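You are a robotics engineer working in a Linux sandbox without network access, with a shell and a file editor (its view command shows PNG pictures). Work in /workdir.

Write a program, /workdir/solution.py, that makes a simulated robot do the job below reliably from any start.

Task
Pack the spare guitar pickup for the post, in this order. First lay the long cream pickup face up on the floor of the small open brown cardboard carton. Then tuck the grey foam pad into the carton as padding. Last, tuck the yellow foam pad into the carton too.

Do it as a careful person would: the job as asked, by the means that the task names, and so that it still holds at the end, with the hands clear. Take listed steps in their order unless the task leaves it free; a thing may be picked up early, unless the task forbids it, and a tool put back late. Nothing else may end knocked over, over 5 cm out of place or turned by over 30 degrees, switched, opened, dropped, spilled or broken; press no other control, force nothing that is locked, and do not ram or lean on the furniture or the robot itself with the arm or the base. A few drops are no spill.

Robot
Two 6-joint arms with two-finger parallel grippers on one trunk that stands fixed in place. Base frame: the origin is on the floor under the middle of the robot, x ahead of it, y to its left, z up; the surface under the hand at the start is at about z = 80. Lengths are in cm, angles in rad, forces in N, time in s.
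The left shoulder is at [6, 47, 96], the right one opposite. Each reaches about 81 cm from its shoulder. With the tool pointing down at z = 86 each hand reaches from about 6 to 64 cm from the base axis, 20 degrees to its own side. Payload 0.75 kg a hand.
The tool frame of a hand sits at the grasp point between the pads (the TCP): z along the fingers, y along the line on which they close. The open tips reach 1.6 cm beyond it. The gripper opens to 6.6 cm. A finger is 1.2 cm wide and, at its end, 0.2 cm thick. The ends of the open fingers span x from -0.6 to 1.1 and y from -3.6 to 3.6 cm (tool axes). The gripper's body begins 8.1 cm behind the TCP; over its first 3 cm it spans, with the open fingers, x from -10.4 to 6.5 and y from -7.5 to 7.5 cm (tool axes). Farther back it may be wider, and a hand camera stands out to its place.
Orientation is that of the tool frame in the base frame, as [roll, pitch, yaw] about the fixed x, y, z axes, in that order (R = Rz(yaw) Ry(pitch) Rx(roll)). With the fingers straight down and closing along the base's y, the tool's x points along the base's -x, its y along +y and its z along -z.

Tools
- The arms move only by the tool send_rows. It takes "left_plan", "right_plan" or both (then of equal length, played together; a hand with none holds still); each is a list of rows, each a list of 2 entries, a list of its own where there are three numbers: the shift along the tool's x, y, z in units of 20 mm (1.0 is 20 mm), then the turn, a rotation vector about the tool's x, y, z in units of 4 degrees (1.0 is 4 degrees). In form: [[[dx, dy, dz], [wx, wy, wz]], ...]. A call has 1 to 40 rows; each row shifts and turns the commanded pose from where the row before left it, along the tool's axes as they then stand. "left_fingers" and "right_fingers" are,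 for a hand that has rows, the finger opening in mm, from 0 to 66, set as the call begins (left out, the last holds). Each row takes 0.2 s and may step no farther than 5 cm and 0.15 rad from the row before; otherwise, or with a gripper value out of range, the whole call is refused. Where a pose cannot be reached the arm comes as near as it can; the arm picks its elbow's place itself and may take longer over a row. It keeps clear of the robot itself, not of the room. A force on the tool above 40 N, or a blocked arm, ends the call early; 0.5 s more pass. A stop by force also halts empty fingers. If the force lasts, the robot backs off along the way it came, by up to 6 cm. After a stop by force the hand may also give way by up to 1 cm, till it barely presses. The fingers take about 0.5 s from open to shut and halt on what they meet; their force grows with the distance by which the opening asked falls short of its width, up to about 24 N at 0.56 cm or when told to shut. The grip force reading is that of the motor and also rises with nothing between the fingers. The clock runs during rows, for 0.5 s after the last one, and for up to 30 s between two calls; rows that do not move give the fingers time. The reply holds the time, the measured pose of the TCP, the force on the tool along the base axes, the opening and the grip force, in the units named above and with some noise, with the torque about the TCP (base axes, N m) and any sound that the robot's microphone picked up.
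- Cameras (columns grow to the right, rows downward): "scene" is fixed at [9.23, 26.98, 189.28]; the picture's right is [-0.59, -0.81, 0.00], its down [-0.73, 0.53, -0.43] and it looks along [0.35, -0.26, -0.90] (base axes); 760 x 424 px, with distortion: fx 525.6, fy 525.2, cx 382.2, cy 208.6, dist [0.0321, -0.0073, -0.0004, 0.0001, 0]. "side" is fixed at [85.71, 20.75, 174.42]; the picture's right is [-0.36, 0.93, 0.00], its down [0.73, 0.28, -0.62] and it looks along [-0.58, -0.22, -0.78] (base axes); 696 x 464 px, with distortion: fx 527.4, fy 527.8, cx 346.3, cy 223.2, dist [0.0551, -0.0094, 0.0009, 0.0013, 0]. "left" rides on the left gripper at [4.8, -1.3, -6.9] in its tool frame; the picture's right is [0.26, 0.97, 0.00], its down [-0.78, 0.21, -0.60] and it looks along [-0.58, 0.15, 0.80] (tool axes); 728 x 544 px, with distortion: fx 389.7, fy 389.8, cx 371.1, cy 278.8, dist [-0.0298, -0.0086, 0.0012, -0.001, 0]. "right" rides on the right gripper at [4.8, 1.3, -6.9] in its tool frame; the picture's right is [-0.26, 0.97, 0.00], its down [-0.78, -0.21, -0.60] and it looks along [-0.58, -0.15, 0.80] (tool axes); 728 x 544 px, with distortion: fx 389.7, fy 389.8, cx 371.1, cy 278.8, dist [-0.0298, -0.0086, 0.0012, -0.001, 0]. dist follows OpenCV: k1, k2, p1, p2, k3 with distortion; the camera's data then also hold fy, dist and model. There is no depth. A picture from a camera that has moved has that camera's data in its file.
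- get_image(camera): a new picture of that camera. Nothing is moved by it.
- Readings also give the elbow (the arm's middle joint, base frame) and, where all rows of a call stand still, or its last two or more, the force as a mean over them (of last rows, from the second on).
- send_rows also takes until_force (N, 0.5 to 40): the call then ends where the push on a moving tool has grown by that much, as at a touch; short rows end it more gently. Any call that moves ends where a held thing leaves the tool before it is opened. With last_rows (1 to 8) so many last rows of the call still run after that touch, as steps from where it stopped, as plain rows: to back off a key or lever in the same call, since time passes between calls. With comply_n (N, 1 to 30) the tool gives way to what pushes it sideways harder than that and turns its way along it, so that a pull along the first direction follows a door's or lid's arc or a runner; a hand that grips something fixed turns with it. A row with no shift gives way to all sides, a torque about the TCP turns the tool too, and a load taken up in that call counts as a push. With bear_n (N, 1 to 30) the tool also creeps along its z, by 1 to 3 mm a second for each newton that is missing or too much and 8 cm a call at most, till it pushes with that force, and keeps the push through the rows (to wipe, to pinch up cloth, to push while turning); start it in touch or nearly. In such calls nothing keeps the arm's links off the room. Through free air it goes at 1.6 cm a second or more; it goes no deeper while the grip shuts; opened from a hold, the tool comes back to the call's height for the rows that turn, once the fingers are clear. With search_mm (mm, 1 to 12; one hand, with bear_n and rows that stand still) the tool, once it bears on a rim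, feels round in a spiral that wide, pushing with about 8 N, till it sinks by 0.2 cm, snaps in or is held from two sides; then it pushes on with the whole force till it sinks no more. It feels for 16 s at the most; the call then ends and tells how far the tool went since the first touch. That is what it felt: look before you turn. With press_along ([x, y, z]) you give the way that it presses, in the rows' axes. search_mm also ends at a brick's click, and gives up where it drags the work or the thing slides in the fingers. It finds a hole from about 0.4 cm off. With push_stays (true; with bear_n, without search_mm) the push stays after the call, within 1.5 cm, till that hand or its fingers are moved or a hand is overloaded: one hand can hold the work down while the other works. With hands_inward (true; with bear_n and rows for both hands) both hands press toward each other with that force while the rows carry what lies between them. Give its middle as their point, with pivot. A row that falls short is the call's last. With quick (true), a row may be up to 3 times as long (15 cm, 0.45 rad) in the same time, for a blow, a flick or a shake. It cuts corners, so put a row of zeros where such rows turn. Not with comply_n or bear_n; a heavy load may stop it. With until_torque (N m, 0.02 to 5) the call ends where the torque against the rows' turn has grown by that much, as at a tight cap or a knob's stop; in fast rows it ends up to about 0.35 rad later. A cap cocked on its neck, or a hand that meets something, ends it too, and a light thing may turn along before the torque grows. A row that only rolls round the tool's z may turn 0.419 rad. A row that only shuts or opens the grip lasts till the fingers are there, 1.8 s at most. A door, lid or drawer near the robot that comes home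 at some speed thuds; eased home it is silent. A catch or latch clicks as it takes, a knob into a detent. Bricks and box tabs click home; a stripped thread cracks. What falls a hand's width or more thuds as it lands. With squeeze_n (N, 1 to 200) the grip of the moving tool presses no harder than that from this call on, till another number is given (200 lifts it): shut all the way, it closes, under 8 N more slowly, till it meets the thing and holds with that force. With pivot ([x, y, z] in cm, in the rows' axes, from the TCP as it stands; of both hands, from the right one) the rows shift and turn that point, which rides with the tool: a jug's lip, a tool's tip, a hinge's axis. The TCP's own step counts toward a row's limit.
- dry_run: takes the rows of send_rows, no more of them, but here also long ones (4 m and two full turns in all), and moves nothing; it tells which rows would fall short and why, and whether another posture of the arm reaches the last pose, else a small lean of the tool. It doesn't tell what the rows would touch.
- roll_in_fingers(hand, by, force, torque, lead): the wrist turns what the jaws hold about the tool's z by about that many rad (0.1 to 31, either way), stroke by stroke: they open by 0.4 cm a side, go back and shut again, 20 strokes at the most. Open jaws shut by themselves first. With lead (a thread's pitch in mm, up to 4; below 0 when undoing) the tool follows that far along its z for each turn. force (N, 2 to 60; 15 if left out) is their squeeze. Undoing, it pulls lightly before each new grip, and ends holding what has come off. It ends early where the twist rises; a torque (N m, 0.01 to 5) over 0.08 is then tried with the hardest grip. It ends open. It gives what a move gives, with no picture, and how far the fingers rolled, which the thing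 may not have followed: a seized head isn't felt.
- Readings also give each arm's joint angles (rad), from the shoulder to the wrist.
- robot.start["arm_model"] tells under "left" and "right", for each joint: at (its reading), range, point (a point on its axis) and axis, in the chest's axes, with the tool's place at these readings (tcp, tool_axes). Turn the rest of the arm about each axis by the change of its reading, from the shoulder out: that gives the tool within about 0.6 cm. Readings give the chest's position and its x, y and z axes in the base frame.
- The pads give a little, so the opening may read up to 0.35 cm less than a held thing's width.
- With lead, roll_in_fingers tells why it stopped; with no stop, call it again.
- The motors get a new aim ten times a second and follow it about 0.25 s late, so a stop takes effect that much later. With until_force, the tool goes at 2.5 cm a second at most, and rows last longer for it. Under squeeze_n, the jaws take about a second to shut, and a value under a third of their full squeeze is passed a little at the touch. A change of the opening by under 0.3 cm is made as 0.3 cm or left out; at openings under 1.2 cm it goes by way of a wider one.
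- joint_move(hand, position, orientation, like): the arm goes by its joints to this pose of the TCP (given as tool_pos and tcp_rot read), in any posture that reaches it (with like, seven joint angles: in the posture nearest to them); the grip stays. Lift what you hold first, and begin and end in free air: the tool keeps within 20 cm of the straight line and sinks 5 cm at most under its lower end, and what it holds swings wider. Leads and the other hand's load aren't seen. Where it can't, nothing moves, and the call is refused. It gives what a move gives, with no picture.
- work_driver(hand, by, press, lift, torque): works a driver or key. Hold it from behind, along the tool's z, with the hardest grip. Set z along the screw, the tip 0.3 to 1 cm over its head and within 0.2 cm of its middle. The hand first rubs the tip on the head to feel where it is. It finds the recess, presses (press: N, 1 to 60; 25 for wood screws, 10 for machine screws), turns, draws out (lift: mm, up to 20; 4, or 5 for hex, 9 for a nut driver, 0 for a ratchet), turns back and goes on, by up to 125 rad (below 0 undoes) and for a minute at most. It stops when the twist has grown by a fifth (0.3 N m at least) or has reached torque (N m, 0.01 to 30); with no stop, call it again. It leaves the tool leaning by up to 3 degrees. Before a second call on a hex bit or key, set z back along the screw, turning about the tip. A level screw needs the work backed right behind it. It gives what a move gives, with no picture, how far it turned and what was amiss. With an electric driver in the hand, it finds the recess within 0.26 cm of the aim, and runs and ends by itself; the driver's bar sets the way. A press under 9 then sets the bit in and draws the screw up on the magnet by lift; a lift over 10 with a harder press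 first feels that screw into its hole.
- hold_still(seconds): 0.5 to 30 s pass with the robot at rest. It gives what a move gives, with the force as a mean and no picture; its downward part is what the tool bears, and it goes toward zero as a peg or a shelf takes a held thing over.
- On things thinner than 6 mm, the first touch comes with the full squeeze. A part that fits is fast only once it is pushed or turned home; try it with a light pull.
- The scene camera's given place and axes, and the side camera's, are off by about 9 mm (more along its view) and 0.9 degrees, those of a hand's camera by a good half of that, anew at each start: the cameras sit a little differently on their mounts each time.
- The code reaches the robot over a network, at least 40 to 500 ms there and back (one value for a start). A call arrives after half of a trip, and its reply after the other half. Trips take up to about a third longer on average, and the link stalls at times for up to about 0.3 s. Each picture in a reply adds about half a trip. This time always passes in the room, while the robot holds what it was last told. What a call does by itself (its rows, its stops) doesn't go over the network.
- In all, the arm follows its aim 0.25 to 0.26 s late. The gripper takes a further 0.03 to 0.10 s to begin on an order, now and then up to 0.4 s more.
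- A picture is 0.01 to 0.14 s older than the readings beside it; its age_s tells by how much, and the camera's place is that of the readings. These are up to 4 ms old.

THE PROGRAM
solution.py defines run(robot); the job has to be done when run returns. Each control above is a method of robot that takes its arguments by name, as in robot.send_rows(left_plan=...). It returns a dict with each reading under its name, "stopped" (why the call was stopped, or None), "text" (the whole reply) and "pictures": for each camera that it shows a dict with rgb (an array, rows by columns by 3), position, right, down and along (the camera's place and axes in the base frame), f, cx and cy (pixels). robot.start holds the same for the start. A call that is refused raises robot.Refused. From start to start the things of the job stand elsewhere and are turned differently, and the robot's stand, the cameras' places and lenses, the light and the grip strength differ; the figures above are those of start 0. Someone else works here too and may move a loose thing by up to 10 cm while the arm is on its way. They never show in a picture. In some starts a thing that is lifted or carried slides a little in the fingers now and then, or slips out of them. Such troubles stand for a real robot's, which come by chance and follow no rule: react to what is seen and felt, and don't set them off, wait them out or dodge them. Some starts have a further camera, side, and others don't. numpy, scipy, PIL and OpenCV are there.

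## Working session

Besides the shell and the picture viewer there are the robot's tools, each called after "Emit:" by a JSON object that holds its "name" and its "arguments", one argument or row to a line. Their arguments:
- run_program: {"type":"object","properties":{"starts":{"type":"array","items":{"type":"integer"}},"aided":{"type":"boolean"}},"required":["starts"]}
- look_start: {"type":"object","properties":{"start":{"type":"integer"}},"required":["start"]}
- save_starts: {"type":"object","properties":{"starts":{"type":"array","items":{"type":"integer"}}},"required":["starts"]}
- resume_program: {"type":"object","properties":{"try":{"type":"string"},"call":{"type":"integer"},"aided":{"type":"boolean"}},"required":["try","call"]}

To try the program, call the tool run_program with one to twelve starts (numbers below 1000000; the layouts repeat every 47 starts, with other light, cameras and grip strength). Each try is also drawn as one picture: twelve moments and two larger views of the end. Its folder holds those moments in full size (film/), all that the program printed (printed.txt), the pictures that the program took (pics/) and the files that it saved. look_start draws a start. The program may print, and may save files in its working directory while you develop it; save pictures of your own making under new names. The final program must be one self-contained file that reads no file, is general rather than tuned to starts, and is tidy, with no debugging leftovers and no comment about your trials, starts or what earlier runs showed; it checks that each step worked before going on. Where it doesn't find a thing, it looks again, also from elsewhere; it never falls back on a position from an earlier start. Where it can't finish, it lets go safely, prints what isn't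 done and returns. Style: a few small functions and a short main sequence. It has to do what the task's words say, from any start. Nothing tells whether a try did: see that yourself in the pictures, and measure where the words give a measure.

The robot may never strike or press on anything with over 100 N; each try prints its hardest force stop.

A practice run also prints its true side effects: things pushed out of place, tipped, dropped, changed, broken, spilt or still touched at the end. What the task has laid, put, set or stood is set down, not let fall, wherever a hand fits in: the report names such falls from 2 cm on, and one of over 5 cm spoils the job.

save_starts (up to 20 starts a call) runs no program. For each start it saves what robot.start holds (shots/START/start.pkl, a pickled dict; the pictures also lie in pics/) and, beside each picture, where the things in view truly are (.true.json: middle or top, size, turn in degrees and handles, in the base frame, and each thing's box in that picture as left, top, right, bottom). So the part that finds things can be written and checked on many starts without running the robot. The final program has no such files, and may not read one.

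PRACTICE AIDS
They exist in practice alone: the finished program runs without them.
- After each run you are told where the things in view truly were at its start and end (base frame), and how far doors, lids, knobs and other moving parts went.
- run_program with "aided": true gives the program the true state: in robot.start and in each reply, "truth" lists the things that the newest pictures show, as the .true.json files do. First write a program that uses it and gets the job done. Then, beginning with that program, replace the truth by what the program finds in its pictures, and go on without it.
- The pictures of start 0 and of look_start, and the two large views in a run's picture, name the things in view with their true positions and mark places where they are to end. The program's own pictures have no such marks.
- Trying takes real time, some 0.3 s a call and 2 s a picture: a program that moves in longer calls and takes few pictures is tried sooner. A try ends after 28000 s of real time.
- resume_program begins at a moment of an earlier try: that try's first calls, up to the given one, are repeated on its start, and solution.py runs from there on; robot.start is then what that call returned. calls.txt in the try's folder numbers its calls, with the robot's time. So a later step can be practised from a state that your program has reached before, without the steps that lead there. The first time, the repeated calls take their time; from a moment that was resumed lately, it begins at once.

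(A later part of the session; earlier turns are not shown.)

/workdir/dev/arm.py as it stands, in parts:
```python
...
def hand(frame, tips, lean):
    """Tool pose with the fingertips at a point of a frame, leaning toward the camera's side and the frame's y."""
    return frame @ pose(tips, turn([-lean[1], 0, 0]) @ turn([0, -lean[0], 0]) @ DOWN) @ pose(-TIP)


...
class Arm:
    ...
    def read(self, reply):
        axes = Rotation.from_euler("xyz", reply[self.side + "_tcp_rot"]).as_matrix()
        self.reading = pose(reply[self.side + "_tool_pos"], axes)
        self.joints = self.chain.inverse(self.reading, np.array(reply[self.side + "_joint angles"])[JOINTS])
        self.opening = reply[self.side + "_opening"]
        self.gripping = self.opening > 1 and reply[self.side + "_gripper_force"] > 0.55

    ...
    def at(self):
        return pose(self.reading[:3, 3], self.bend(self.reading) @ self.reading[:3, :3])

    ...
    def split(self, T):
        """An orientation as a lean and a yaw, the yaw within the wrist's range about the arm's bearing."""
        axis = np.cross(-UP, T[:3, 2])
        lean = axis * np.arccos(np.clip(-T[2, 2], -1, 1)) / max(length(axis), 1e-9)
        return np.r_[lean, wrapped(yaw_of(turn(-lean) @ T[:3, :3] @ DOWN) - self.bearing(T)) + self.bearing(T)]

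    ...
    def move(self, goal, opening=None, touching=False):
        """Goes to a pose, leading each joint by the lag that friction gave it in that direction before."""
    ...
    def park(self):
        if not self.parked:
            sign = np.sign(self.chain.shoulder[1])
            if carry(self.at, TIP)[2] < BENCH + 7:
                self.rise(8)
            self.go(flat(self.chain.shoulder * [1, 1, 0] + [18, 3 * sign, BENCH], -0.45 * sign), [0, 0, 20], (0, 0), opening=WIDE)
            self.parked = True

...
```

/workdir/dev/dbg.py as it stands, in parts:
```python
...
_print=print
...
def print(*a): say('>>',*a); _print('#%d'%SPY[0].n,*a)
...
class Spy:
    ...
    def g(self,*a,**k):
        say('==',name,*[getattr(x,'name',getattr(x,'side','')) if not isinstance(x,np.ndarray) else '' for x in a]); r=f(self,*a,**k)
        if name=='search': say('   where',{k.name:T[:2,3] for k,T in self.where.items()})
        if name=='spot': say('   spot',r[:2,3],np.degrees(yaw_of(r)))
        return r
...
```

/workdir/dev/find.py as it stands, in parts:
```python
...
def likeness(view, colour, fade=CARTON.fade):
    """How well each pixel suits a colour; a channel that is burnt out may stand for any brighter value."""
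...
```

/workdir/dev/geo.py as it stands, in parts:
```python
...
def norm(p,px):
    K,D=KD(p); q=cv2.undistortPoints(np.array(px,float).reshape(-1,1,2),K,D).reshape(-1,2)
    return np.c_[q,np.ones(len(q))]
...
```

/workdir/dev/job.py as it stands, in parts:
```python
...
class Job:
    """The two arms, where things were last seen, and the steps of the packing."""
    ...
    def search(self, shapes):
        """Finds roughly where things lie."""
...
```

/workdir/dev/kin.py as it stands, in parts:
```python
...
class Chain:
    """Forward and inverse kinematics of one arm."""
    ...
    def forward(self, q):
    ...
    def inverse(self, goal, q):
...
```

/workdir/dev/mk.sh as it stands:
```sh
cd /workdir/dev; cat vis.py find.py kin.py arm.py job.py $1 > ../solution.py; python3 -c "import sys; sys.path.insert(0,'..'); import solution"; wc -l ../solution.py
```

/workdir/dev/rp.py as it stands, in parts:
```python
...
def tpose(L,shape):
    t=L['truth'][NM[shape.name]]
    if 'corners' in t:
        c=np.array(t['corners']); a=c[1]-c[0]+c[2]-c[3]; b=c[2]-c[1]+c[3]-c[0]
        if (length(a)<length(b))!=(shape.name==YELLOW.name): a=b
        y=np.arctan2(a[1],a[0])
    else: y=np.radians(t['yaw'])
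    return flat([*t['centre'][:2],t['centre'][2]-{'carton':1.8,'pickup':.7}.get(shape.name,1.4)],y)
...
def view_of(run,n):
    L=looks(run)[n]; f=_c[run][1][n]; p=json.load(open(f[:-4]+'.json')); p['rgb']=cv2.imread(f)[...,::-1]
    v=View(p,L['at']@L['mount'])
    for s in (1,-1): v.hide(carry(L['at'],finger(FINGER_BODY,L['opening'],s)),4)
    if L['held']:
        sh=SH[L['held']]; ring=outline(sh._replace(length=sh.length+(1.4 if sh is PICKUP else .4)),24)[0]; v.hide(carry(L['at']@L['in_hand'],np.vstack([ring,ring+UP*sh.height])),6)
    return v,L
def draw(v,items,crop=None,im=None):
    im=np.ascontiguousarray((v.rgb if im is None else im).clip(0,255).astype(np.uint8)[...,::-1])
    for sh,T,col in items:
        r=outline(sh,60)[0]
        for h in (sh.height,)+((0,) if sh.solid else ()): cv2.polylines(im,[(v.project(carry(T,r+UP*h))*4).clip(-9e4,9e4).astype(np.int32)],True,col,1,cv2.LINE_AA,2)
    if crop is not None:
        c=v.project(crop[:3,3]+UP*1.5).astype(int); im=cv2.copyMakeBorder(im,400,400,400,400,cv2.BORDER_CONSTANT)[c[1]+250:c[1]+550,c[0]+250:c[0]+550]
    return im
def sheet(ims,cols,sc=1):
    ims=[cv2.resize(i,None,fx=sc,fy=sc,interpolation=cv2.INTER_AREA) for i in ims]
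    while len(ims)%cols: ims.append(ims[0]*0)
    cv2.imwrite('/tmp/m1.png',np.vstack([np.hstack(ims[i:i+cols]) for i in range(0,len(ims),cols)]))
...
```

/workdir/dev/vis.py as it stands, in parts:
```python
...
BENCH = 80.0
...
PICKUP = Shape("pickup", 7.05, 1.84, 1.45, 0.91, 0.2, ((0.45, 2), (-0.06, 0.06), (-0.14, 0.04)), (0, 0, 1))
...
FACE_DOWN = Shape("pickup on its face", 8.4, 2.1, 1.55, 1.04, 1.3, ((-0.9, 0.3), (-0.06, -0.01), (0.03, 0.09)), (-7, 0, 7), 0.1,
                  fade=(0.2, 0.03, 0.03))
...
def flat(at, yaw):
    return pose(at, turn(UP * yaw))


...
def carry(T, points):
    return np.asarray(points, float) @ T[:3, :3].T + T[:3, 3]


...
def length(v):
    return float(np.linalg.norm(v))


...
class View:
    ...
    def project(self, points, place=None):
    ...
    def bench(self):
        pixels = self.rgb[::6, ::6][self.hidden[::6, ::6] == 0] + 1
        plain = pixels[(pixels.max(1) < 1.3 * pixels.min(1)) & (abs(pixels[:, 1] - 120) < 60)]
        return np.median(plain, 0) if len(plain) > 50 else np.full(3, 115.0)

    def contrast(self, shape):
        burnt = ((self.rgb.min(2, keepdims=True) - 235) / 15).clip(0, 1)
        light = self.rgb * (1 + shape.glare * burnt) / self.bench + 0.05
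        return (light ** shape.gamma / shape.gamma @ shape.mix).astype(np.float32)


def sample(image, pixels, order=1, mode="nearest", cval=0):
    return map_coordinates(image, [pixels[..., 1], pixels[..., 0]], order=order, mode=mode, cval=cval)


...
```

Emit:
{"name": "run_program", "arguments": {
  "starts": [4,7,10],
  "aided": true
}}

```text
start 4: the program ran to its end; ended at 578 s after 287 calls; force stops 0; side effects: spare pickup tipped; picture: runs/016_start4/film.png
truly, at the start (base frame, cm): cream spare pickup middle [30.5, -1.5, 80.7], turned -141.0 degrees; screw box top [47.9, 15.5, 80.4], turned -65.0 degrees; grey foam cleaning pad middle [30.4, 26.8, 81.4]; open screw carton middle [47.9, 15.5, 81.8], turned -65.0 degrees; yellow foam wax applicator middle [46.7, -13.9, 81.4]; nine volt battery middle [31.5, 15.9, 80.8], turned -90.0 degrees; white index card middle [58.0, -14.0, 80.0], turned -90.0 degrees; maple finish sample middle [62.0, -28.0, 80.6], turned -86.0 degrees; red test probe middle [64.5, 10.0, 80.6], turned -90.0 degrees; third tuning peg middle [59.8, 31.7, 83.3], turned to 0.0 degrees (shut 0.0, open 360.0); third string post middle [62.9, 31.7, 85.7], turned to 0.0 degrees (shut 0.0, open 360.0)
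truly, at the end (base frame, cm): cream spare pickup middle [26.0, 5.1, 80.7], turned -161.0 degrees; screw box top [47.9, 15.5, 80.4], turned -65.0 degrees; grey foam cleaning pad middle [30.4, 26.8, 81.4]; open screw carton middle [47.9, 15.5, 81.8], turned -65.0 degrees; yellow foam wax applicator middle [46.7, -13.9, 81.4]; ink pad lid middle [53.5, -56.5, 81.4], turned to -0.0 degrees (shut 0.0, open 115.0); rubber stamp middle [55.0, -46.0, 83.9], turned -90.0 degrees; black ink pad middle [53.7, -56.5, 80.6], turned -90.0 degrees; nine volt battery middle [31.5, 15.9, 80.8], turned -90.0 degrees; first tuning peg middle [59.8, 38.5, 83.3], turned to 0.0 degrees (shut 0.0, open 360.0); second tuning peg middle [59.8, 35.1, 83.3], turned to 0.0 degrees (shut 0.0, open 360.0); third tuning peg middle [59.8, 31.7, 83.3], turned to 0.0 degrees (shut 0.0, open 360.0)
truly, parts that move: third tuning peg turns from 0 (shut) to 360 (open) degrees: 0 at the start, 0 to 0 on the way, 0 at the end; third string post turns from 0 (shut) to 360 (open) degrees: 0 at the start, 0 to 0 on the way, 0 at the end; first tuning peg turns from 0 (shut) to 360 (open) degrees: 0 at the start, 0 to 0 on the way, 0 at the end; second tuning peg turns from 0 (shut) to 360 (open) degrees: 0 at the start, 0 to 0 on the way, 0 at the end; first string post turns from 0 (shut) to 360 (open) degrees: 0 at the start, 0 to 0 on the way, 0 at the end; second string post turns from 0 (shut) to 360 (open) degrees: 0 at the start, 0 to 0 on the way, 0 at the end; ink pad lid turns from 0 (shut) to 115 (open) degrees: -0 at the start, -0 to -0 on the way, -0 at the end; sixth string post turns from 0 (shut) to 360 (open) degrees: -0 at the start, -0 to -0 on the way, -0 at the end
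#25 DROP [28.4, -0.2, 80.7] 0
#25 Trying again: fake
#48 DROP [26.0, 5.1, 80.7] 180
#48 Trying again: fake
#63 Trying again: the pickup is not where it was
#71 Trying again: the pickup is not where it was
#83 Trying again: the pickup is not where it was
#95 Trying again: the pickup is not where it was
#124 Trying again: the pickup is not where it was
#135 Trying again: the pickup is not where it was
#162 Trying again: the pickup is nowhere to be seen
#187 Trying again: the pickup is nowhere to be seen
#212 Trying again: the pickup is nowhere to be seen
#237 Trying again: the pickup is nowhere to be seen
#262 Trying again: the pickup is nowhere to be seen
#287 Trying again: the pickup is nowhere to be seen
#287 Not done, still to go into the carton: pickup, grey pad, yellow pad
end t578 left TRUTH carton [47.9 15.5] -65 z81.8

start 7: the program ran to its end; ended at 341 s after 227 calls; force stops 3, the hardest at 40 N; side effects: none; picture: runs/016_start7/film.png
truly, at the start (base frame, cm): cream spare pickup middle [37.8, -1.3, 80.7], turned 101.0 degrees; screw box top [47.1, -1.0, 80.4], turned 55.0 degrees; grey foam cleaning pad middle [38.6, 30.8, 81.4]; open screw carton middle [47.1, -1.0, 81.8], turned 55.0 degrees; yellow foam wax applicator middle [42.4, -14.1, 81.4]; nine volt battery middle [35.4, 11.8, 80.8], turned -90.0 degrees; white index card middle [58.0, -14.0, 80.0], turned -90.0 degrees; maple finish sample middle [62.0, -28.0, 80.6], turned -86.0 degrees; red test probe middle [64.5, 10.0, 80.6], turned -90.0 degrees
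truly, at the end (base frame, cm): cream spare pickup middle [48.4, 0.8, 81.1], turned 56.0 degrees; screw box top [50.6, 0.1, 80.4], turned 56.0 degrees; grey foam cleaning pad middle [38.6, 30.8, 81.4]; open screw carton middle [50.6, 0.1, 81.8], turned 56.0 degrees; yellow foam wax applicator middle [42.4, -14.1, 81.4]; ink pad lid middle [53.5, -56.5, 81.4], turned to -0.0 degrees (shut 0.0, open 115.0); rubber stamp middle [55.0, -46.0, 83.9], turned -90.0 degrees; black ink pad middle [53.7, -56.5, 80.6], turned -90.0 degrees; first tuning peg middle [59.9, 38.5, 83.3], turned to 0.0 degrees (shut 0.0, open 360.0); second tuning peg middle [59.9, 35.1, 83.3], turned to 0.0 degrees (shut 0.0, open 360.0); first string post middle [62.9, 38.5, 85.7], turned to 0.0 degrees (shut 0.0, open 360.0); third tuning peg middle [59.8, 31.7, 83.3], turned to 0.0 degrees (shut 0.0, open 360.0); second string post middle [62.9, 35.1, 85.7], turned to 0.0 degrees (shut 0.0, open 360.0); nine volt battery middle [35.4, 11.8, 80.8], turned -90.0 degrees
truly, parts that move: first tuning peg turns from 0 (shut) to 360 (open) degrees: 0 at the start, 0 to 0 on the way, 0 at the end; second tuning peg turns from 0 (shut) to 360 (open) degrees: 0 at the start, 0 to 0 on the way, 0 at the end; first string post turns from 0 (shut) to 360 (open) degrees: 0 at the start, 0 to 0 on the way, 0 at the end; third tuning peg turns from 0 (shut) to 360 (open) degrees: 0 at the start, 0 to 0 on the way, 0 at the end; second string post turns from 0 (shut) to 360 (open) degrees: 0 at the start, 0 to 0 on the way, 0 at the end; ink pad lid turns from 0 (shut) to 115 (open) degrees: -0 at the start, -0 to -0 on the way, -0 at the end; control plate tone knob turns from 0 (shut) to 300 (open) degrees: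 0 at the start, 0 to 0 on the way, 0 at the end; third string post turns from 0 (shut) to 360 (open) degrees: 0 at the start, 0 to 0 on the way, 0 at the end
#18 Trying again: the right arm stopped: stopped in row 8 (right hand): the held thing left the tool; the commanded pose is now the measured one
#32 Trying again: the right arm stopped: stopped in row 7 (right hand): the held thing left the tool; the commanded pose is now the measured one
#53 DROP [41.4, -0.3, 80.7] 0
#53 Trying again: fake
#78 DROP [41.1, 0.3, 80.7] 0
#78 Trying again: fake
#103 DROP [40.1, -3.9, 80.7] 0
#103 Trying again: fake
#114 Trying again: the pickup is not where it was
#134 Trying again: the right arm stopped: stopped in row 3 (right hand): the force on the tool passed its limit at 40 N (the readings are from after the stop); the commanded pose is now the measured one
#159 Trying again: the right arm stopped: stopped in row 3 (right hand): the force on the tool passed its limit at 40 N (the readings are from after the stop); the commanded pose is now the measured one
#161 Trying again: the right arm stopped: stopped in row 2 (right hand): the force on the tool passed its limit at 40 N (the readings are from after the stop); the commanded pose is now the measured one
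#184 Trying again: the right arm stopped: stopped in row 4 (right hand): the held thing left the tool; the commanded pose is now the measured one
end t341 right TRUTH carton [50.6  0.1] 56 z81.8 | pick [-0.65  2.22] z81.1 yaw-0 top81.9 0

start 10: the program ran to its end; ended at 222 s after 160 calls; force stops 0; side effects: none; picture: runs/016_start10/film.png
truly, at the start (base frame, cm): cream spare pickup middle [27.6, -21.5, 80.7], turned -118.0 degrees; screw box top [43.3, -23.3, 80.4], turned -147.0 degrees; grey foam cleaning pad middle [46.3, -3.9, 81.4]; open screw carton middle [43.3, -23.3, 81.8], turned -147.0 degrees; yellow foam wax applicator middle [34.3, -36.5, 81.4]; rubber stamp middle [55.0, -56.0, 83.9], turned -90.0 degrees; first tuning peg middle [59.8, 28.5, 83.3], turned to 0.0 degrees (shut 0.0, open 360.0); cork-faced neck rest middle [65.0, 40.0, 81.8], turned -90.0 degrees; maple finish sample middle [62.0, -38.0, 80.6], turned -86.0 degrees; second tuning peg middle [59.8, 25.1, 83.3], turned to 0.0 degrees (shut 0.0, open 360.0); white index card middle [58.0, -24.0, 80.0], turned -90.0 degrees; ink pad lid middle [53.5, -66.5, 81.4], turned to -0.0 degrees (shut 0.0, open 115.0); third tuning peg middle [59.8, 21.7, 83.3], turned to 0.0 degrees (shut 0.0, open 360.0); black ink pad middle [53.7, -66.5, 80.6], turned -90.0 degrees; fourth tuning peg middle [70.2, 28.5, 83.3], turned to -0.0 degrees (shut 0.0, open 360.0); fifth tuning peg middle [70.2, 25.1, 83.3], turned to -0.0 degrees (shut 0.0, open 360.0)
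truly, at the end (base frame, cm): cream spare pickup middle [43.6, -25.8, 81.1], turned -147.0 degrees; screw box top [43.2, -23.3, 80.4], turned -146.0 degrees; grey foam cleaning pad middle [46.3, -3.9, 81.4]; open screw carton middle [43.2, -23.3, 81.8], turned -146.0 degrees; yellow foam wax applicator middle [34.3, -36.5, 81.4]; rubber stamp middle [55.0, -56.0, 83.9], turned -90.0 degrees; ink pad lid middle [53.5, -66.5, 81.4], turned to -0.0 degrees (shut 0.0, open 115.0); black ink pad middle [53.7, -66.5, 80.6], turned -90.0 degrees
truly, parts that move: first tuning peg turns from 0 (shut) to 360 (open) degrees: 0 at the start, 0 to 0 on the way, 0 at the end; second tuning peg turns from 0 (shut) to 360 (open) degrees: 0 at the start, 0 to 0 on the way, 0 at the end; ink pad lid turns from 0 (shut) to 115 (open) degrees: -0 at the start, -0 to -0 on the way, -0 at the end; third tuning peg turns from 0 (shut) to 360 (open) degrees: 0 at the start, 0 to 0 on the way, 0 at the end; fourth tuning peg turns from 0 (shut) to 360 (open) degrees: -0 at the start, -0 to -0 on the way, -0 at the end; fifth tuning peg turns from 0 (shut) to 360 (open) degrees: -0 at the start, -0 to -0 on the way, -0 at the end; control plate tone knob turns from 0 (shut) to 300 (open) degrees: 0 at the start, 0 to 0 on the way, 0 at the end; control plate volume knob turns from 0 (shut) to 300 (open) degrees: 0 at the start, 0 to 0 on the way, 0 at the end
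#25 DROP [26.3, -20.4, 80.7] 0
#25 Trying again: fake
#46 DROP [33.0, -20.9, 81.0] 96
#46 Trying again: fake
#76 ROLL side 96 -> 0 [39.5, -9.5, 80.7]
#94 DROP [32.7, -4.9, 81.0] 96
#94 Trying again: fake
#124 ROLL side 96 -> 0 [39.6, -9.1, 80.7]
end t222 right TRUTH carton [ 43.2 -23.3] 34 z81.8 | pick [-1.07  2.3 ] z81.1 yaw-1 top81.9 0
```

```bash
cd /workdir; grep -E "^#(5[0-9]|6[0-3]) " runs/016_start4/log.txt | grep -v "TEXT" | cut -c1-150; echo; grep -E "^#(10[4-9]|1[12][0-9]|13[0-4]|15[2-9]|16[01]) " runs/016_start7/log.txt | grep -v TEXT| cut -c1-150
```

```text
#50 t74    l to [46.63 17.85 91.25] err [ 0.26 -0.1  -0.06] rot 0.5 tilt 0 F [-14.   9.  -5.] o 6.55 0.1
#51 t74    fit rec carton [47.76 15.55 80.23] yaw -62 tilt 0.4 e1.00 s1.00 seen1.00 col0.94
#51 t74    fit rec pickup None
#51 t74    lying pickup None droop [ 3.8 -0.9  0. ] TRUTH carton [47.9 15.5] -65 z81.8
#51 t74 == fetch pickup
#52 t78    l to [26.15 -0.67 91.  ] err [ 0.27 -0.02  0.4 ] rot 0.8 tilt 0 F [-9. 22. -4.] o 6.55 0.0
#53 t78    fit rec pickup on its face [24.87  4.71 80.94] yaw 20 tilt 5.8 e0.77 s0.89 seen1.00 col0.88
#54 t82    l to [22.52  3.84 91.94] err [-0.09  0.02  0.01] rot 0.4 tilt 0 F [  8. -20.   1.] o 6.55 0.0
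#55 t82    fit rec pickup on its face [25.01  5.08 80.68] yaw 22 tilt 5.5 e0.68 s0.94 seen1.00 col0.56
#56 t86    l to [ 24.    49.99 100.  ] err [ 0.3  -0.19  0.05] rot 1.6 tilt 0 F [-3. -2. -8.] o 6.55 0.1
#58 t91    r to [22.69  4.15 91.68] err [ 0.47 -0.14  0.35] rot 1.8 tilt 0 F [ -8. -24.  -6.] o 6.59 0.0
#59 t91    fit rec pickup on its face [25.62  3.99 79.96] yaw 20 tilt 5.4 e0.91 s0.92 seen1.00 col0.36
#59 t91 == roll_over right  
#60 t94    r to [25.62  3.99 86.96] err [-0.03 -0.05  0.34] rot 0.5 tilt 0 F [-2. -4.  3.] o 6.59 0.1
#61 t94    fit rec pickup on its face [25.52  4.07 80.2 ] yaw 20 tilt 5.8 e0.73 s0.76 seen1.00 col0.43
#62 t96    r to [25.52  4.07 84.5 ] err [ 0.12 -0.02  0.1 ] rot 0.5 tilt 0 F [1. 4. 6.] o 3.4 0.0
#63 t96    fit rec pickup on its face None
#63 t96 >> Trying again: the pickup is not where it was
#63 t96 == recover

#104 t162    r to [39.62 -2.15 93.42] err [-0.03 -0.04 -0.16] rot 0.2 tilt 0 F [-8. -9.  1.] o 1.55 0.1
#104 t162 == survey pickup
#105 t164    r to [48.06 -4.91 89.35] err [-0.2  -0.24 -0.11] rot 0.2 tilt 22 F [22. 20. -0.] o 6.6 0.0
#106 t164    fit rec carton [51.32 -0.15 79.97] yaw 55 tilt 0.3 e1.00 s1.00 seen1.00 col0.97
#106 t164    fit rec pickup None
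#106 t164    lying pickup None droop [-0.73 -3.57  0.  ] TRUTH carton [50.8  0.1] 57 z81.8
#106 t164 == fetch pickup
#107 t167    r to [38.5  -7.38 89.41] err [ 0.04 -0.07  0.3 ] rot 0.4 tilt 22 F [15. 15. -1.] o 6.6 0.0
#108 t167    fit rec pickup [40.5  -4.24 80.04] yaw 43 tilt 1.5 e1.00 s1.00 seen1.00 col0.77
#109 t170    r to [36.32 -8.11 89.45] err [ 0.08 -0.07  0.48] rot 0.5 tilt 22 F [12. 15. -3.] o 6.6 0.1
#110 t170    fit rec pickup [40.56 -4.51 80.01] yaw 42 tilt 0.9 e1.00 s1.00 seen1.00 col0.76
#110 t170 == pick_up right pickup 
#111 t173    r to [38.62 -6.27 87.01] err [ 0.81  1.04 -0.53] rot 0.8 tilt 22 F [-12. -14.  -0.] o 6.6 0.0
#112 t173    fit rec pickup [40.38 -4.52 80.  ] yaw 42 tilt 0.3 e1.00 s1.00 seen1.00 col0.97
#113 t175    r to [39.24 -5.55 84.3 ] err [-0.3  -0.38 -0.53] rot 1.0 tilt 22 F [-4. -5.  3.] o 3.38 0.1
#114 t175    fit rec pickup None
#114 t175 >> Trying again: the pickup is not where it was
#114 t175 == recover
#115 t178    r to [38.94 -5.93 88.  ] err [-0.57 -0.84  0.37] rot 2.6 tilt 21 F [ -1.  -1. -10.] o 3.38 0.1
#115 t178 == survey pickup
#116 t180    r to [48.11 -4.84 89.38] err [-0.12  0.12  0.03] rot 0.3 tilt 22 F [-18. -17.  -3.] o 6.6 0.1
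#117 t180    fit rec carton [51.31 -0.23 79.99] yaw 55 tilt 0.1 e1.00 s1.00 seen0.96 col0.96
#117 t180    fit rec pickup None
#117 t180    lying pickup None droop [-0.71 -3.6   0.  ] TRUTH carton [50.8  0.1] 57 z81.8
#117 t180 == fetch pickup
#118 t183    r to [36.16 -8.34 89.41] err [0.04 0.08 0.38] rot 0.1 tilt 22 F [12. 16. -2.] o 6.6 0.0
#119 t183    fit rec pickup [38.78  0.94 80.07] yaw 42 tilt 1.3 e1.00 s1.00 seen0.73 col0.99
#120 t186    r to [34.52 -2.84 89.48] err [ 0.14 -0.26 -0.03] rot 0.3 tilt 22 F [ -9. -16.  -2.] o 6.6 0.0
#121 t186    fit rec pickup [38.62  0.75 80.03] yaw 41 tilt 1.3 e1.00 s1.00 seen1.00 col0.76
#121 t186 == pick_up right pickup 
#122 t188    r to [36.64 -0.99 87.03] err [-0.21  0.22 -0.05] rot 0.3 tilt 22 F [-11. -16.  -2.] o 6.6 0.0
#123 t188    fit rec pickup [38.38  0.72 80.04] yaw 41 tilt 0.4 e1.00 s1.00 seen1.00 col0.98
#124 t190    r to [37.23 -0.3  84.34] err [ 0.11 -0.02  0.02] rot 0.4 tilt 22 F [ -8. -13.   2.] o 3.38 0.0
#125 t190    fit rec pickup [38.37  0.73 80.01] yaw 41 tilt 0.6 e1.00 s1.00 seen1.00 col0.95
#126 t193    r to [38.37  0.73 80.51] err [-0.03  0.03  0.18] rot 0.3 tilt 22 F [-10. -17.   3.] o 3.38 0.0
#127 t193    fit rec pickup [38.43  0.73 79.87] yaw 42 tilt 1.8 e1.00 s1.00 seen1.00 col0.88
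#129 t195    hold pickup [-0.04  0.01 -0.02] [ 0. -2. -0.] e1.00 s1.00 col0.49 in_hand [ 0.6  -0.    2.38] true [0.26 0.79 1.57] 0
#130 t198    r to [38.47  0.86 86.  ] err [ 0.05 -0.13 -0.09] rot 0.8 tilt 22 F [ 8. 14. -4.] o 1.73 9.5
#131 t198    hold pickup [-0.28  0.14  0.22] [ 3.  0. -1.] e0.95 s0.98 col0.48 in_hand [ 0.6  -0.    2.38] true [0.09 0.71 1.49] 0
#131 t198 == put_in pickup 
#131 t198 == hover right  
#132 t201    r to [51.   -0.32 86.39] err [-0.08 -0.04 -0.78] rot 0.7 tilt 22 F [-26. -24.  -5.] o 1.73 9.7
#133 t201    hold pickup [-0.01  0.15  0.  ] [ 3.  1. -1.] e1.00 s0.96 col0.65 in_hand [0.78 0.   2.07] true [0.11 0.45 1.71] 1
#133 t201    fit hover carton [51.13 -0.24 79.92] yaw 55 tilt 0.8 e0.20 s1.00 seen0.34
#134 t203    r to [50.82 -0.33 85.02] err [-0.15  0.12 -0.27] rot 0.3 tilt 22 F [15. 14.  3.] o 1.73 8.9
#134 t203 >> Trying again: the right arm stopped: stopped in row 3 (right hand): the force on the tool passed its limit at 40 N (the readings are from
#134 t203 == recover
#152 t230    fit rec pickup [38.67  0.8  79.87] yaw 41 tilt 1.6 e1.00 s1.00 seen1.00 col0.89
#154 t232    hold pickup [-0.04  0.02 -0.01] [ 1. -1.  0.] e1.00 s1.00 col0.50 in_hand [ 0.57 -0.    2.37] true [0.2  0.8  1.53] 0
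#155 t235    r to [38.64  0.93 86.  ] err [-0.05 -0.24 -0.39] rot 0.8 tilt 22 F [ -2.  -2. -11.] o 1.73 9.5
#156 t235    hold pickup [-0.29  0.14  0.24] [ 3.  1. -1.] e0.95 s0.98 col0.48 in_hand [ 0.57 -0.    2.37] true [0.21 0.72 1.55] 1
#156 t235 == put_in pickup 
#156 t235 == hover right  
#157 t238    r to [51.02 -0.39 86.32] err [ 0.05 -0.01 -0.49] rot 0.6 tilt 22 F [-26. -25.  -2.] o 1.73 10.2
#158 t238    hold pickup [ 0.02  0.12 -0.29] [ 3.  1. -1.] e0.95 s0.98 col0.58 in_hand [0.75 0.   2.04] true [0.27 0.45 1.89] 1
#158 t238    fit hover carton [51.09 -0.25 79.87] yaw 55 tilt 0.9 e0.20 s1.00 seen0.35
#159 t240    r to [50.75 -0.38 85.22] err [0.12 0.43 0.01] rot 0.7 tilt 22 F [12. 13.  3.] o 1.73 9.4
#159 t240 >> Trying again: the right arm stopped: stopped in row 3 (right hand): the force on the tool passed its limit at 40 N (the readings are from
#159 t240 == recover
#160 t242    r to [50.87  0.05 88.  ] err [ 0.09  0.09 -0.1 ] rot 0.4 tilt 23 F [27. 26.  0.] o 1.73 10.2
#160 t242 == set_down right  
#161 t243    r to [38.72  0.92 86.39] err [11.97 -0.61  2.4 ] rot 14.4 tilt 22 F [-22. -23.  -5.] o 1.73 9.5
#161 t243 >> Trying again: the right arm stopped: stopped in row 2 (right hand): the force on the tool passed its limit at 40 N (the readings are from
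#161 t243 == recover
```

```bash
cd /workdir/dev; cat > fr.py <<'E'
import glob,re,pickle,numpy as np,sys
rows=[]
for d in sorted(glob.glob('/workdir/runs/0[1-9][0-9]_*')):
    if int(d.split('/')[-1][:3])<int(sys.argv[1]): continue
    try: M=pickle.load(open(d+'/moves.pkl','rb')); L=[l for l in open(d+'/log.txt') if re.search(r' [lr] to ',l)]
    except Exception as e: continue
    i=0; R=[]
    for l in L:
        m=re.search(r'to \[(.*?)\] err \[(.*?)\].*F \[(.*?)\]',l); g,e,F=[np.array(x.split(),float) for x in m.groups()]
        if i<len(M) and np.linalg.norm(M[i][9]-(g+e))<1.8 and M[i][0][0]==l.split()[2]:
            if not M[i][7]: R.append((M[i][5][2],np.linalg.norm(F),np.linalg.norm(g[:2]-[6,47 if M[i][0]=='left' else -47])))
            i+=1
    R=np.array(R)
    o=''
    for a,b in ((0,.5),(.5,.6),(.6,.7),(.7,.8),(.8,1),(1,1.3),(1.3,3)):
        s=R[(R[:,0]>=a)&(R[:,0]<b)]; o+=' %5s'%('%.0f/%d'%(s[:,1].max(),len(s)) if len(s) else '-')
    print(d.split('/')[-1].ljust(12),'qmin %.2f'%R[:,0].min(),o,'maxd %.0f'%R[:,2].max())
E
python3 fr.py 10; python3 - <<'E'
import pickle,numpy as np
exec(''.join(open('/workdir/dev/'+f).read() for f in ('vis.py','find.py','kin.py','arm.py')))
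s=pickle.load(open('/workdir/shots/7/start.pkl','rb')); c=Chain(s,'right'); q=c.at.copy()
for d in (50,54,56,57,58,58.5,59,60):
    best=None
    for x in np.arange(40,70,.05):
        T=hand(flat([6+x*.7,-47+x*.714,80],.8),[0,0,6],(0.3,0)); 
        if np.linalg.norm(carry(T,[0,0,-20])-c.shoulder)>=d: break
    qq=c.inverse(T,q); J=c.forward(qq)[1]; print(d,round(x,1),qq.round(2))
print(c.points,c.range)
E
```

```text
010_start0   qmin 1.15      -     -     -     -     -  22/5 19/44 maxd 53
010_start11  qmin 0.59      -  17/1     -  34/2 34/32  27/2 17/15 maxd 57
010_start16  qmin 0.66      -     -  11/2  36/7  36/4 32/26 22/104 maxd 69
010_start2   qmin 0.73      -     -     -  10/1  30/4     - 21/38 maxd 61
010_start4   qmin 0.83      -     -     -     - 28/31 26/39 14/13 maxd 56
010_start6   qmin 0.57      -   8/1  31/4 34/25 31/20  21/9 17/13 maxd 59
011_start1   qmin 0.77      -     -     -  10/1  33/2 21/17 20/44 maxd 56
011_start16  qmin 0.64      -     -  10/1 35/11 37/19 32/11 19/18 maxd 69
011_start3   qmin 0.49   26/1     -  28/2  33/2 33/31 30/11 22/18 maxd 61
011_start4   qmin 0.56      -   9/1  30/1  31/1  27/9 26/33 14/11 maxd 59
011_start5   qmin 0.72      -     -     -  19/3 30/27 24/14 17/20 maxd 60
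011_start6   qmin 0.67      -     -  32/4  30/5  26/2 22/16 19/79 maxd 57
013_start10  qmin 0.65      -     -   8/1  30/2  24/2     - 19/43 maxd 59
013_start12  qmin 0.60      -   8/1     -  32/4     - 24/12 22/34 maxd 59
013_start16  qmin 0.62      -     -  10/1 38/12  37/7 31/10 19/23 maxd 68
013_start7   qmin 0.52      -  33/1  34/3 34/15 33/24 25/16 20/16 maxd 66
013_start8   qmin 0.60      -     -  31/8 35/11 30/17 26/11 23/48 maxd 64
013_start9   qmin 0.41   11/1   8/1 32/10  29/4 32/10  26/4 17/13 maxd 64
014_start10  qmin 0.82      -     -     -     - 30/16  21/4 19/113 maxd 57
014_start12  qmin 1.34      -     -     -     -     -     - 26/169 maxd 48
014_start4   qmin 0.24   28/8  31/1 38/10  31/5  22/2 25/17 18/80 maxd 61
014_start9   qmin 0.80      -     -     -     - 28/14 22/17 33/60 maxd 59
015_start12  qmin 1.27      -     -     -     -     -  21/3 22/99 maxd 51
015_start13  qmin 0.68      -     -   8/1 32/12 33/11  21/3 20/63 maxd 61
015_start4   qmin 0.38   29/6  12/2  31/9  36/5  23/1 25/44 20/38 maxd 61
015_start7   qmin 0.55      -  34/8 35/13 32/13 30/18 27/11 24/57 maxd 60
016_start10  qmin 1.14      -     -     -     -     - 23/15 22/59 maxd 51
016_start4   qmin 0.88      -     -     -     - 26/12 25/47 22/113 maxd 55
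016_start7   qmin 0.20   32/7  37/6  36/5  38/6  31/6 30/57 24/23 maxd 65
50 54.9 [ 0.79  0.57  1.39  0.    0.88 -0.01]
54 59.0 [ 0.79  0.71  1.13  0.    1.   -0.01]
56 61.0 [ 0.79  0.8   0.98  0.    1.07 -0.01]
57 62.0 [ 0.79  0.85  0.88  0.    1.11 -0.01]
58 63.0 [ 0.79  0.9   0.78  0.    1.16 -0.01]
58.5 63.5 [ 0.79  0.93  0.72  0.    1.19 -0.01]
59 64.1 [ 0.79  0.97  0.65  0.    1.23 -0.01]
60 65.1 [ 0.79  1.06  0.46  0.    1.32 -0.01]
[[  5.9706   -47.0112    91.2     ]
 [  5.9706   -47.0112    96.      ]
 [ 16.65349  -32.563336 120.75    ]
 [ 28.526704 -16.49571  121.61    ]
 [ 34.458312  -8.456896 122.05    ]
 [ 34.368288  -8.576878 111.57    ]] [[-3.05433  3.05433]
 [-1.81514  1.22173]
 [ 0.03491  3.10669]
 [-3.05433  3.05433]
 [-1.8326   2.19911]
 [-3.05433  3.05433]]
```

```bash
cd /workdir/dev; python3 - <<'E'
import pickle,numpy as np
np.set_printoptions(precision=2,suppress=True)
M=pickle.load(open('/workdir/runs/016_start7/moves.pkl','rb'))
for m in M:
    if m[8] and m[5][2]<.8: print(m[9],m[1][2].round(2),m[3][2].round(2),m[4][2].round(2),m[5][2].round(2),m[6],m[7])
E
cat > x4.py <<'E'

def run(robot):
    robot=Spy(robot); job=Job(robot); arm=job.arms[1]; job.arms[0].park()
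    fr=flat([44,-8,BENCH],0.8)
    for lean in ((0.1,0),(0.45,0)):
      for d in (55.5,57,58.5,59.5):
        def T(x,z): return hand(fr,[x,0,z],lean)
        x=max(x for x in np.arange(-10,30,.05) if length(carry(T(x,14),[0,0,-20])-arm.chain.shoulder)<d)
        o=''
        for k,(dx,z) in enumerate([(-10,14),(0,14),(0,12.5),(0,9),(0,14),(-1.5,14),(0,14),(-1,12.5),(0,14),(-12,14),(0,14),(0,12.5),(-12,12.5)]):
            try: arm.move(T(x+dx,z)); o+=' %2.0f '%length(robot.last['right_ft_force'])
            except Trouble as t: o+=' %2.0fX'%length(robot.last['right_ft_force'])
        _print(lean[0],d,o)
E
sh mk.sh "dbg.py x4.py"
```

```text
[37.46 -2.14 92.5 ] 1.16 0.73 0.72 0.73 True False
[37.43 -2.2  93.  ] 1.6 0.73 0.72 0.72 False False
[40.98 -1.61 92.68] 0.93 0.33 0.32 0.36 True False
[40.51 -1.91 95.18] 1.48 0.14 0.14 0.34 False False
[40.23 -1.33 91.73] 1.13 -0.02 -0.03 0.41 True False
[39.69 -1.82 95.02] 1.1 0.13 0.14 0.2 False False
[50.77 -0.59 87.23] 1.22 0.59 0.59 0.59 False False
[50.62 -0.47 89.41] 0.66 0.56 0.56 0.56 True False
[50.92 -0.64 87.45] 1.24 0.61 0.6 0.6 False False
[50.79 -0.12 89.51] 0.64 0.55 0.55 0.55 True False
[50.61 -0.14 90.06] 0.59 0.59 0.59 0.57 True False
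[50.54 -0.76 87.79] 1.03 0.64 0.62 0.64 True False
[50.53 -0.74 85.95] 0.64 0.66 0.67 0.66 True False
[50.47 -0.84 84.2 ] 0.66 0.72 0.73 0.74 True False
[49.95 -1.08 84.25] 0.74 0.8 0.79 0.79 True False
1060 ../solution.py
```

Emit:
{"name": "run_program", "arguments": {
  "starts": [7,16]
}}

```text
start 7: the program ran to its end; ended at 185 s after 105 calls; force stops 0; side effects: none; picture: runs/017_start7/film.png
truly, at the start (base frame, cm): cream spare pickup middle [37.8, -1.3, 80.7], turned 101.0 degrees; screw box top [47.1, -1.0, 80.4], turned 55.0 degrees; grey foam cleaning pad middle [38.6, 30.8, 81.4]; open screw carton middle [47.1, -1.0, 81.8], turned 55.0 degrees; yellow foam wax applicator middle [42.4, -14.1, 81.4]; nine volt battery middle [35.4, 11.8, 80.8], turned -90.0 degrees; white index card middle [58.0, -14.0, 80.0], turned -90.0 degrees; maple finish sample middle [62.0, -28.0, 80.6], turned -86.0 degrees; red test probe middle [64.5, 10.0, 80.6], turned -90.0 degrees
truly, at the end (base frame, cm): cream spare pickup middle [37.8, -1.3, 80.7], turned 101.0 degrees; screw box top [47.1, -1.0, 80.4], turned 55.0 degrees; grey foam cleaning pad middle [38.6, 30.8, 81.4]; open screw carton middle [47.1, -1.0, 81.8], turned 55.0 degrees; yellow foam wax applicator middle [42.4, -14.1, 81.4]; white index card middle [58.0, -14.0, 80.0], turned -90.0 degrees; nine volt battery middle [35.4, 11.8, 80.8], turned -90.0 degrees; maple finish sample middle [62.0, -28.0, 80.6], turned -86.0 degrees; red test probe middle [64.5, 10.0, 80.6], turned -90.0 degrees; black test probe middle [64.5, 18.0, 80.6], turned -90.0 degrees; control plate tone knob middle [80.5, -14.0, 81.1], turned to 0.0 degrees (shut 0.0, open 300.0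); rubber stamp middle [55.0, -46.0, 83.9], turned -90.0 degrees; red test lead middle [79.1, 7.3, 81.2]; first tuning peg middle [59.9, 38.5, 83.3], turned to 0.0 degrees (shut 0.0, open 360.0); control plate volume knob middle [81.0, -19.5, 81.1], turned to 0.0 degrees (shut 0.0, open 300.0); dull control plate middle [81.0, -20.0, 80.1], turned -85.0 degrees
truly, parts that move: first tuning peg turns from 0 (shut) to 360 (open) degrees: 0 at the start, 0 to 0 on the way, 0 at the end; second tuning peg turns from 0 (shut) to 360 (open) degrees: 0 at the start, 0 to 0 on the way, 0 at the end; first string post turns from 0 (shut) to 360 (open) degrees: 0 at the start, 0 to 0 on the way, 0 at the end; third tuning peg turns from 0 (shut) to 360 (open) degrees: 0 at the start, 0 to 0 on the way, 0 at the end; second string post turns from 0 (shut) to 360 (open) degrees: 0 at the start, 0 to 0 on the way, 0 at the end; control plate tone knob turns from 0 (shut) to 300 (open) degrees: 0 at the start, 0 to 0 on the way, 0 at the end; control plate volume knob turns from 0 (shut) to 300 (open) degrees: 0 at the start, 0 to 0 on the way, 0 at the end; third string post turns from 0 (shut) to 360 (open) degrees: 0 at the start, 0 to 0 on the way, 0 at the end
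0.1 55.5  19  26   8   8  10  26  26  26  27  18  26   9  18 
0.1 57  17  29  32   6   9  30  29  29  23  19  29   9  19 
0.1 58.5  18  32  34   8  24  20  32  33  32  19  32  10  19 
0.1 59.5  19  35  37  30  36  35  34  36  34  21  35  37  20 
0.45 55.5  19  27   8   7   8  26  27  28  26  18  26  28  18 
0.45 57  19  29  10   8  10  30  28  31  28  19  28  30  19 
0.45 58.5  19  32   9   9  11  32  31  33  33  20  33  11  20 
0.45 59.5  20  36  40   6  34  35  35  36  35  22  34  39  20

start 16: the program ran to its end; ended at 161 s after 105 calls; force stops 3, the hardest at 40 N; side effects: none; picture: runs/017_start16/film.png
truly, at the start (base frame, cm): cream spare pickup middle [40.3, -18.1, 80.7], turned -14.0 degrees; screw box top [54.8, -1.7, 80.4], turned 103.0 degrees; grey foam cleaning pad middle [43.8, -10.0, 81.4]; open screw carton middle [54.8, -1.7, 81.8], turned 103.0 degrees; yellow foam wax applicator middle [34.4, -26.5, 81.4]; nine volt battery middle [36.5, -4.3, 80.8], turned -90.0 degrees; third tuning peg middle [64.8, 26.7, 83.3], turned to 0.0 degrees (shut 0.0, open 360.0); red test probe middle [69.5, 5.0, 80.6], turned -90.0 degrees; third string post middle [67.9, 26.7, 85.7], turned to 0.0 degrees (shut 0.0, open 360.0); black test probe middle [69.5, 13.0, 80.6], turned -90.0 degrees; second tuning peg middle [64.8, 30.1, 83.3], turned to 0.0 degrees (shut 0.0, open 360.0); second string post middle [67.9, 30.1, 85.7], turned to 0.0 degrees (shut 0.0, open 360.0); first tuning peg middle [64.8, 33.5, 83.3], turned to 0.0 degrees (shut 0.0, open 360.0)
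truly, at the end (base frame, cm): cream spare pickup middle [40.3, -18.1, 80.7], turned -14.0 degrees; screw box top [54.8, -1.7, 80.4], turned 103.0 degrees; grey foam cleaning pad middle [43.8, -10.0, 81.4]; open screw carton middle [54.8, -1.7, 81.8], turned 103.0 degrees; yellow foam wax applicator middle [34.4, -26.5, 81.4]; nine volt battery middle [36.5, -4.3, 80.8], turned -90.0 degrees; white index card middle [63.0, -19.0, 80.0], turned -90.0 degrees; red test probe middle [69.5, 5.0, 80.6], turned -90.0 degrees; maple finish sample middle [67.0, -33.0, 80.6], turned -86.0 degrees; black test probe middle [69.5, 13.0, 80.6], turned -90.0 degrees; third tuning peg middle [64.8, 26.7, 83.3], turned to 0.0 degrees (shut 0.0, open 360.0); third string post middle [67.9, 26.7, 85.7], turned to 0.0 degrees (shut 0.0, open 360.0); red test lead middle [84.1, 2.3, 81.2]
truly, parts that move: third tuning peg turns from 0 (shut) to 360 (open) degrees: 0 at the start, 0 to 0 on the way, 0 at the end; third string post turns from 0 (shut) to 360 (open) degrees: 0 at the start, 0 to 0 on the way, 0 at the end; second tuning peg turns from 0 (shut) to 360 (open) degrees: 0 at the start, 0 to 0 on the way, 0 at the end; second string post turns from 0 (shut) to 360 (open) degrees: 0 at the start, 0 to 0 on the way, 0 at the end; first tuning peg turns from 0 (shut) to 360 (open) degrees: 0 at the start, 0 to 0 on the way, 0 at the end; control plate tone knob turns from 0 (shut) to 300 (open) degrees: 0 at the start, 0 to 0 on the way, 0 at the end; sixth string post turns from 0 (shut) to 360 (open) degrees: -0 at the start, -0 to -0 on the way, -0 at the end; fifth string post turns from 0 (shut) to 360 (open) degrees: -0 at the start, -0 to -0 on the way, -0 at the end
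0.1 55.5   7  27   9  10  11  28  27  28  27  19  28   7  20 
0.1 57  20  30  33  10  10  31  31  32  31  20  30  10  20 
0.1 58.5  21  35  34   9  11  34  34  26  34  22  34  17  21 
0.1 59.5  21  22  24X 38  38  36  37  37  38  22  37  22X 21 
0.45 55.5  22  28   9   9  10  29  28  28  28  19  28   9  20 
0.45 57  19  31  28   7  10  32  31  33  30  20  31  11  21 
0.45 58.5  20  36  35   9  17  35  35  34  36  21  34  11  22 
0.45 59.5  22  38   9  39  38  38  37  38  37  23  38  23X 23
```

```bash
cd /workdir/dev; cat > t12.py <<'E'
from rp import *
ims=[]
for run,ns in (('016_start4',(53,61,63)),('014_start10',(35,)),('014_start12',(195,)),('015_start13',(82,))):
  for n in ns:
    v,L=view_of(run,n); T=tpose(L,PICKUP); T[2,3]=80
    like=likeness(v,FACE_DOWN.colour,FACE_DOWN.fade)
    c=v.contrast(FACE_DOWN); c=(c-np.median(c))*200+128
    ims+= [draw(v,[(FACE_DOWN,T,(0,255,0))]), draw(v,[],im=np.dstack([like*255]*3)),draw(v,[],im=np.dstack([c]*3))]
    px=v.project(carry(T,[[x,0,1.55] for x in (-2,0,2)])); print(run,n,v.bench,[np.round([np.log(g/v.bench[1]),np.log(r/g*v.bench[1]/v.bench[0]),np.log(b/g*v.bench[1]/v.bench[2])],2) for r,g,b in np.array([sample(v.rgb[...,k],px) for k in range(3)]).T])
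sheet(ims,6,.3)
E
python3 t12.py
```

```text
016_start4 53 [126.32 109.32 102.02] [array([-0.42, -0.  ,  0.03], dtype=float32), array([-0.33, -0.  ,  0.03], dtype=float32), array([-0.25, -0.02,  0.05], dtype=float32)]
016_start4 61 [123.95 113.3  108.99] [array([-0.72, -0.  , -0.01], dtype=float32), array([-0.56,  0.  ,  0.01], dtype=float32), array([-0.4 , -0.02,  0.04], dtype=float32)]
016_start4 63 [113.73 104.41 101.71] [array([-0.86,  0.04, -0.01], dtype=float32), array([-0.67,  0.01, -0.  ], dtype=float32), array([-0.42, -0.01,  0.  ], dtype=float32)]
014_start10 35 [110.99 108.56 109.14] [array([-0.25, -0.03,  0.04], dtype=float32), array([-0.21, -0.01,  0.06], dtype=float32), array([-0.13, -0.03,  0.05], dtype=float32)]
014_start12 195 [105.37  92.43  85.26] [array([-0.46, -0.02,  0.04], dtype=float32), array([-0.71, -0.01,  0.  ], dtype=float32), array([-0.61, -0.01,  0.02], dtype=float32)]
015_start13 82 [122.37 122.02 126.  ] [array([-0.67,  0.  ,  0.03], dtype=float32), array([-0.75, -0.01,  0.03], dtype=float32), array([-0.92,  0.02,  0.03], dtype=float32)]
```

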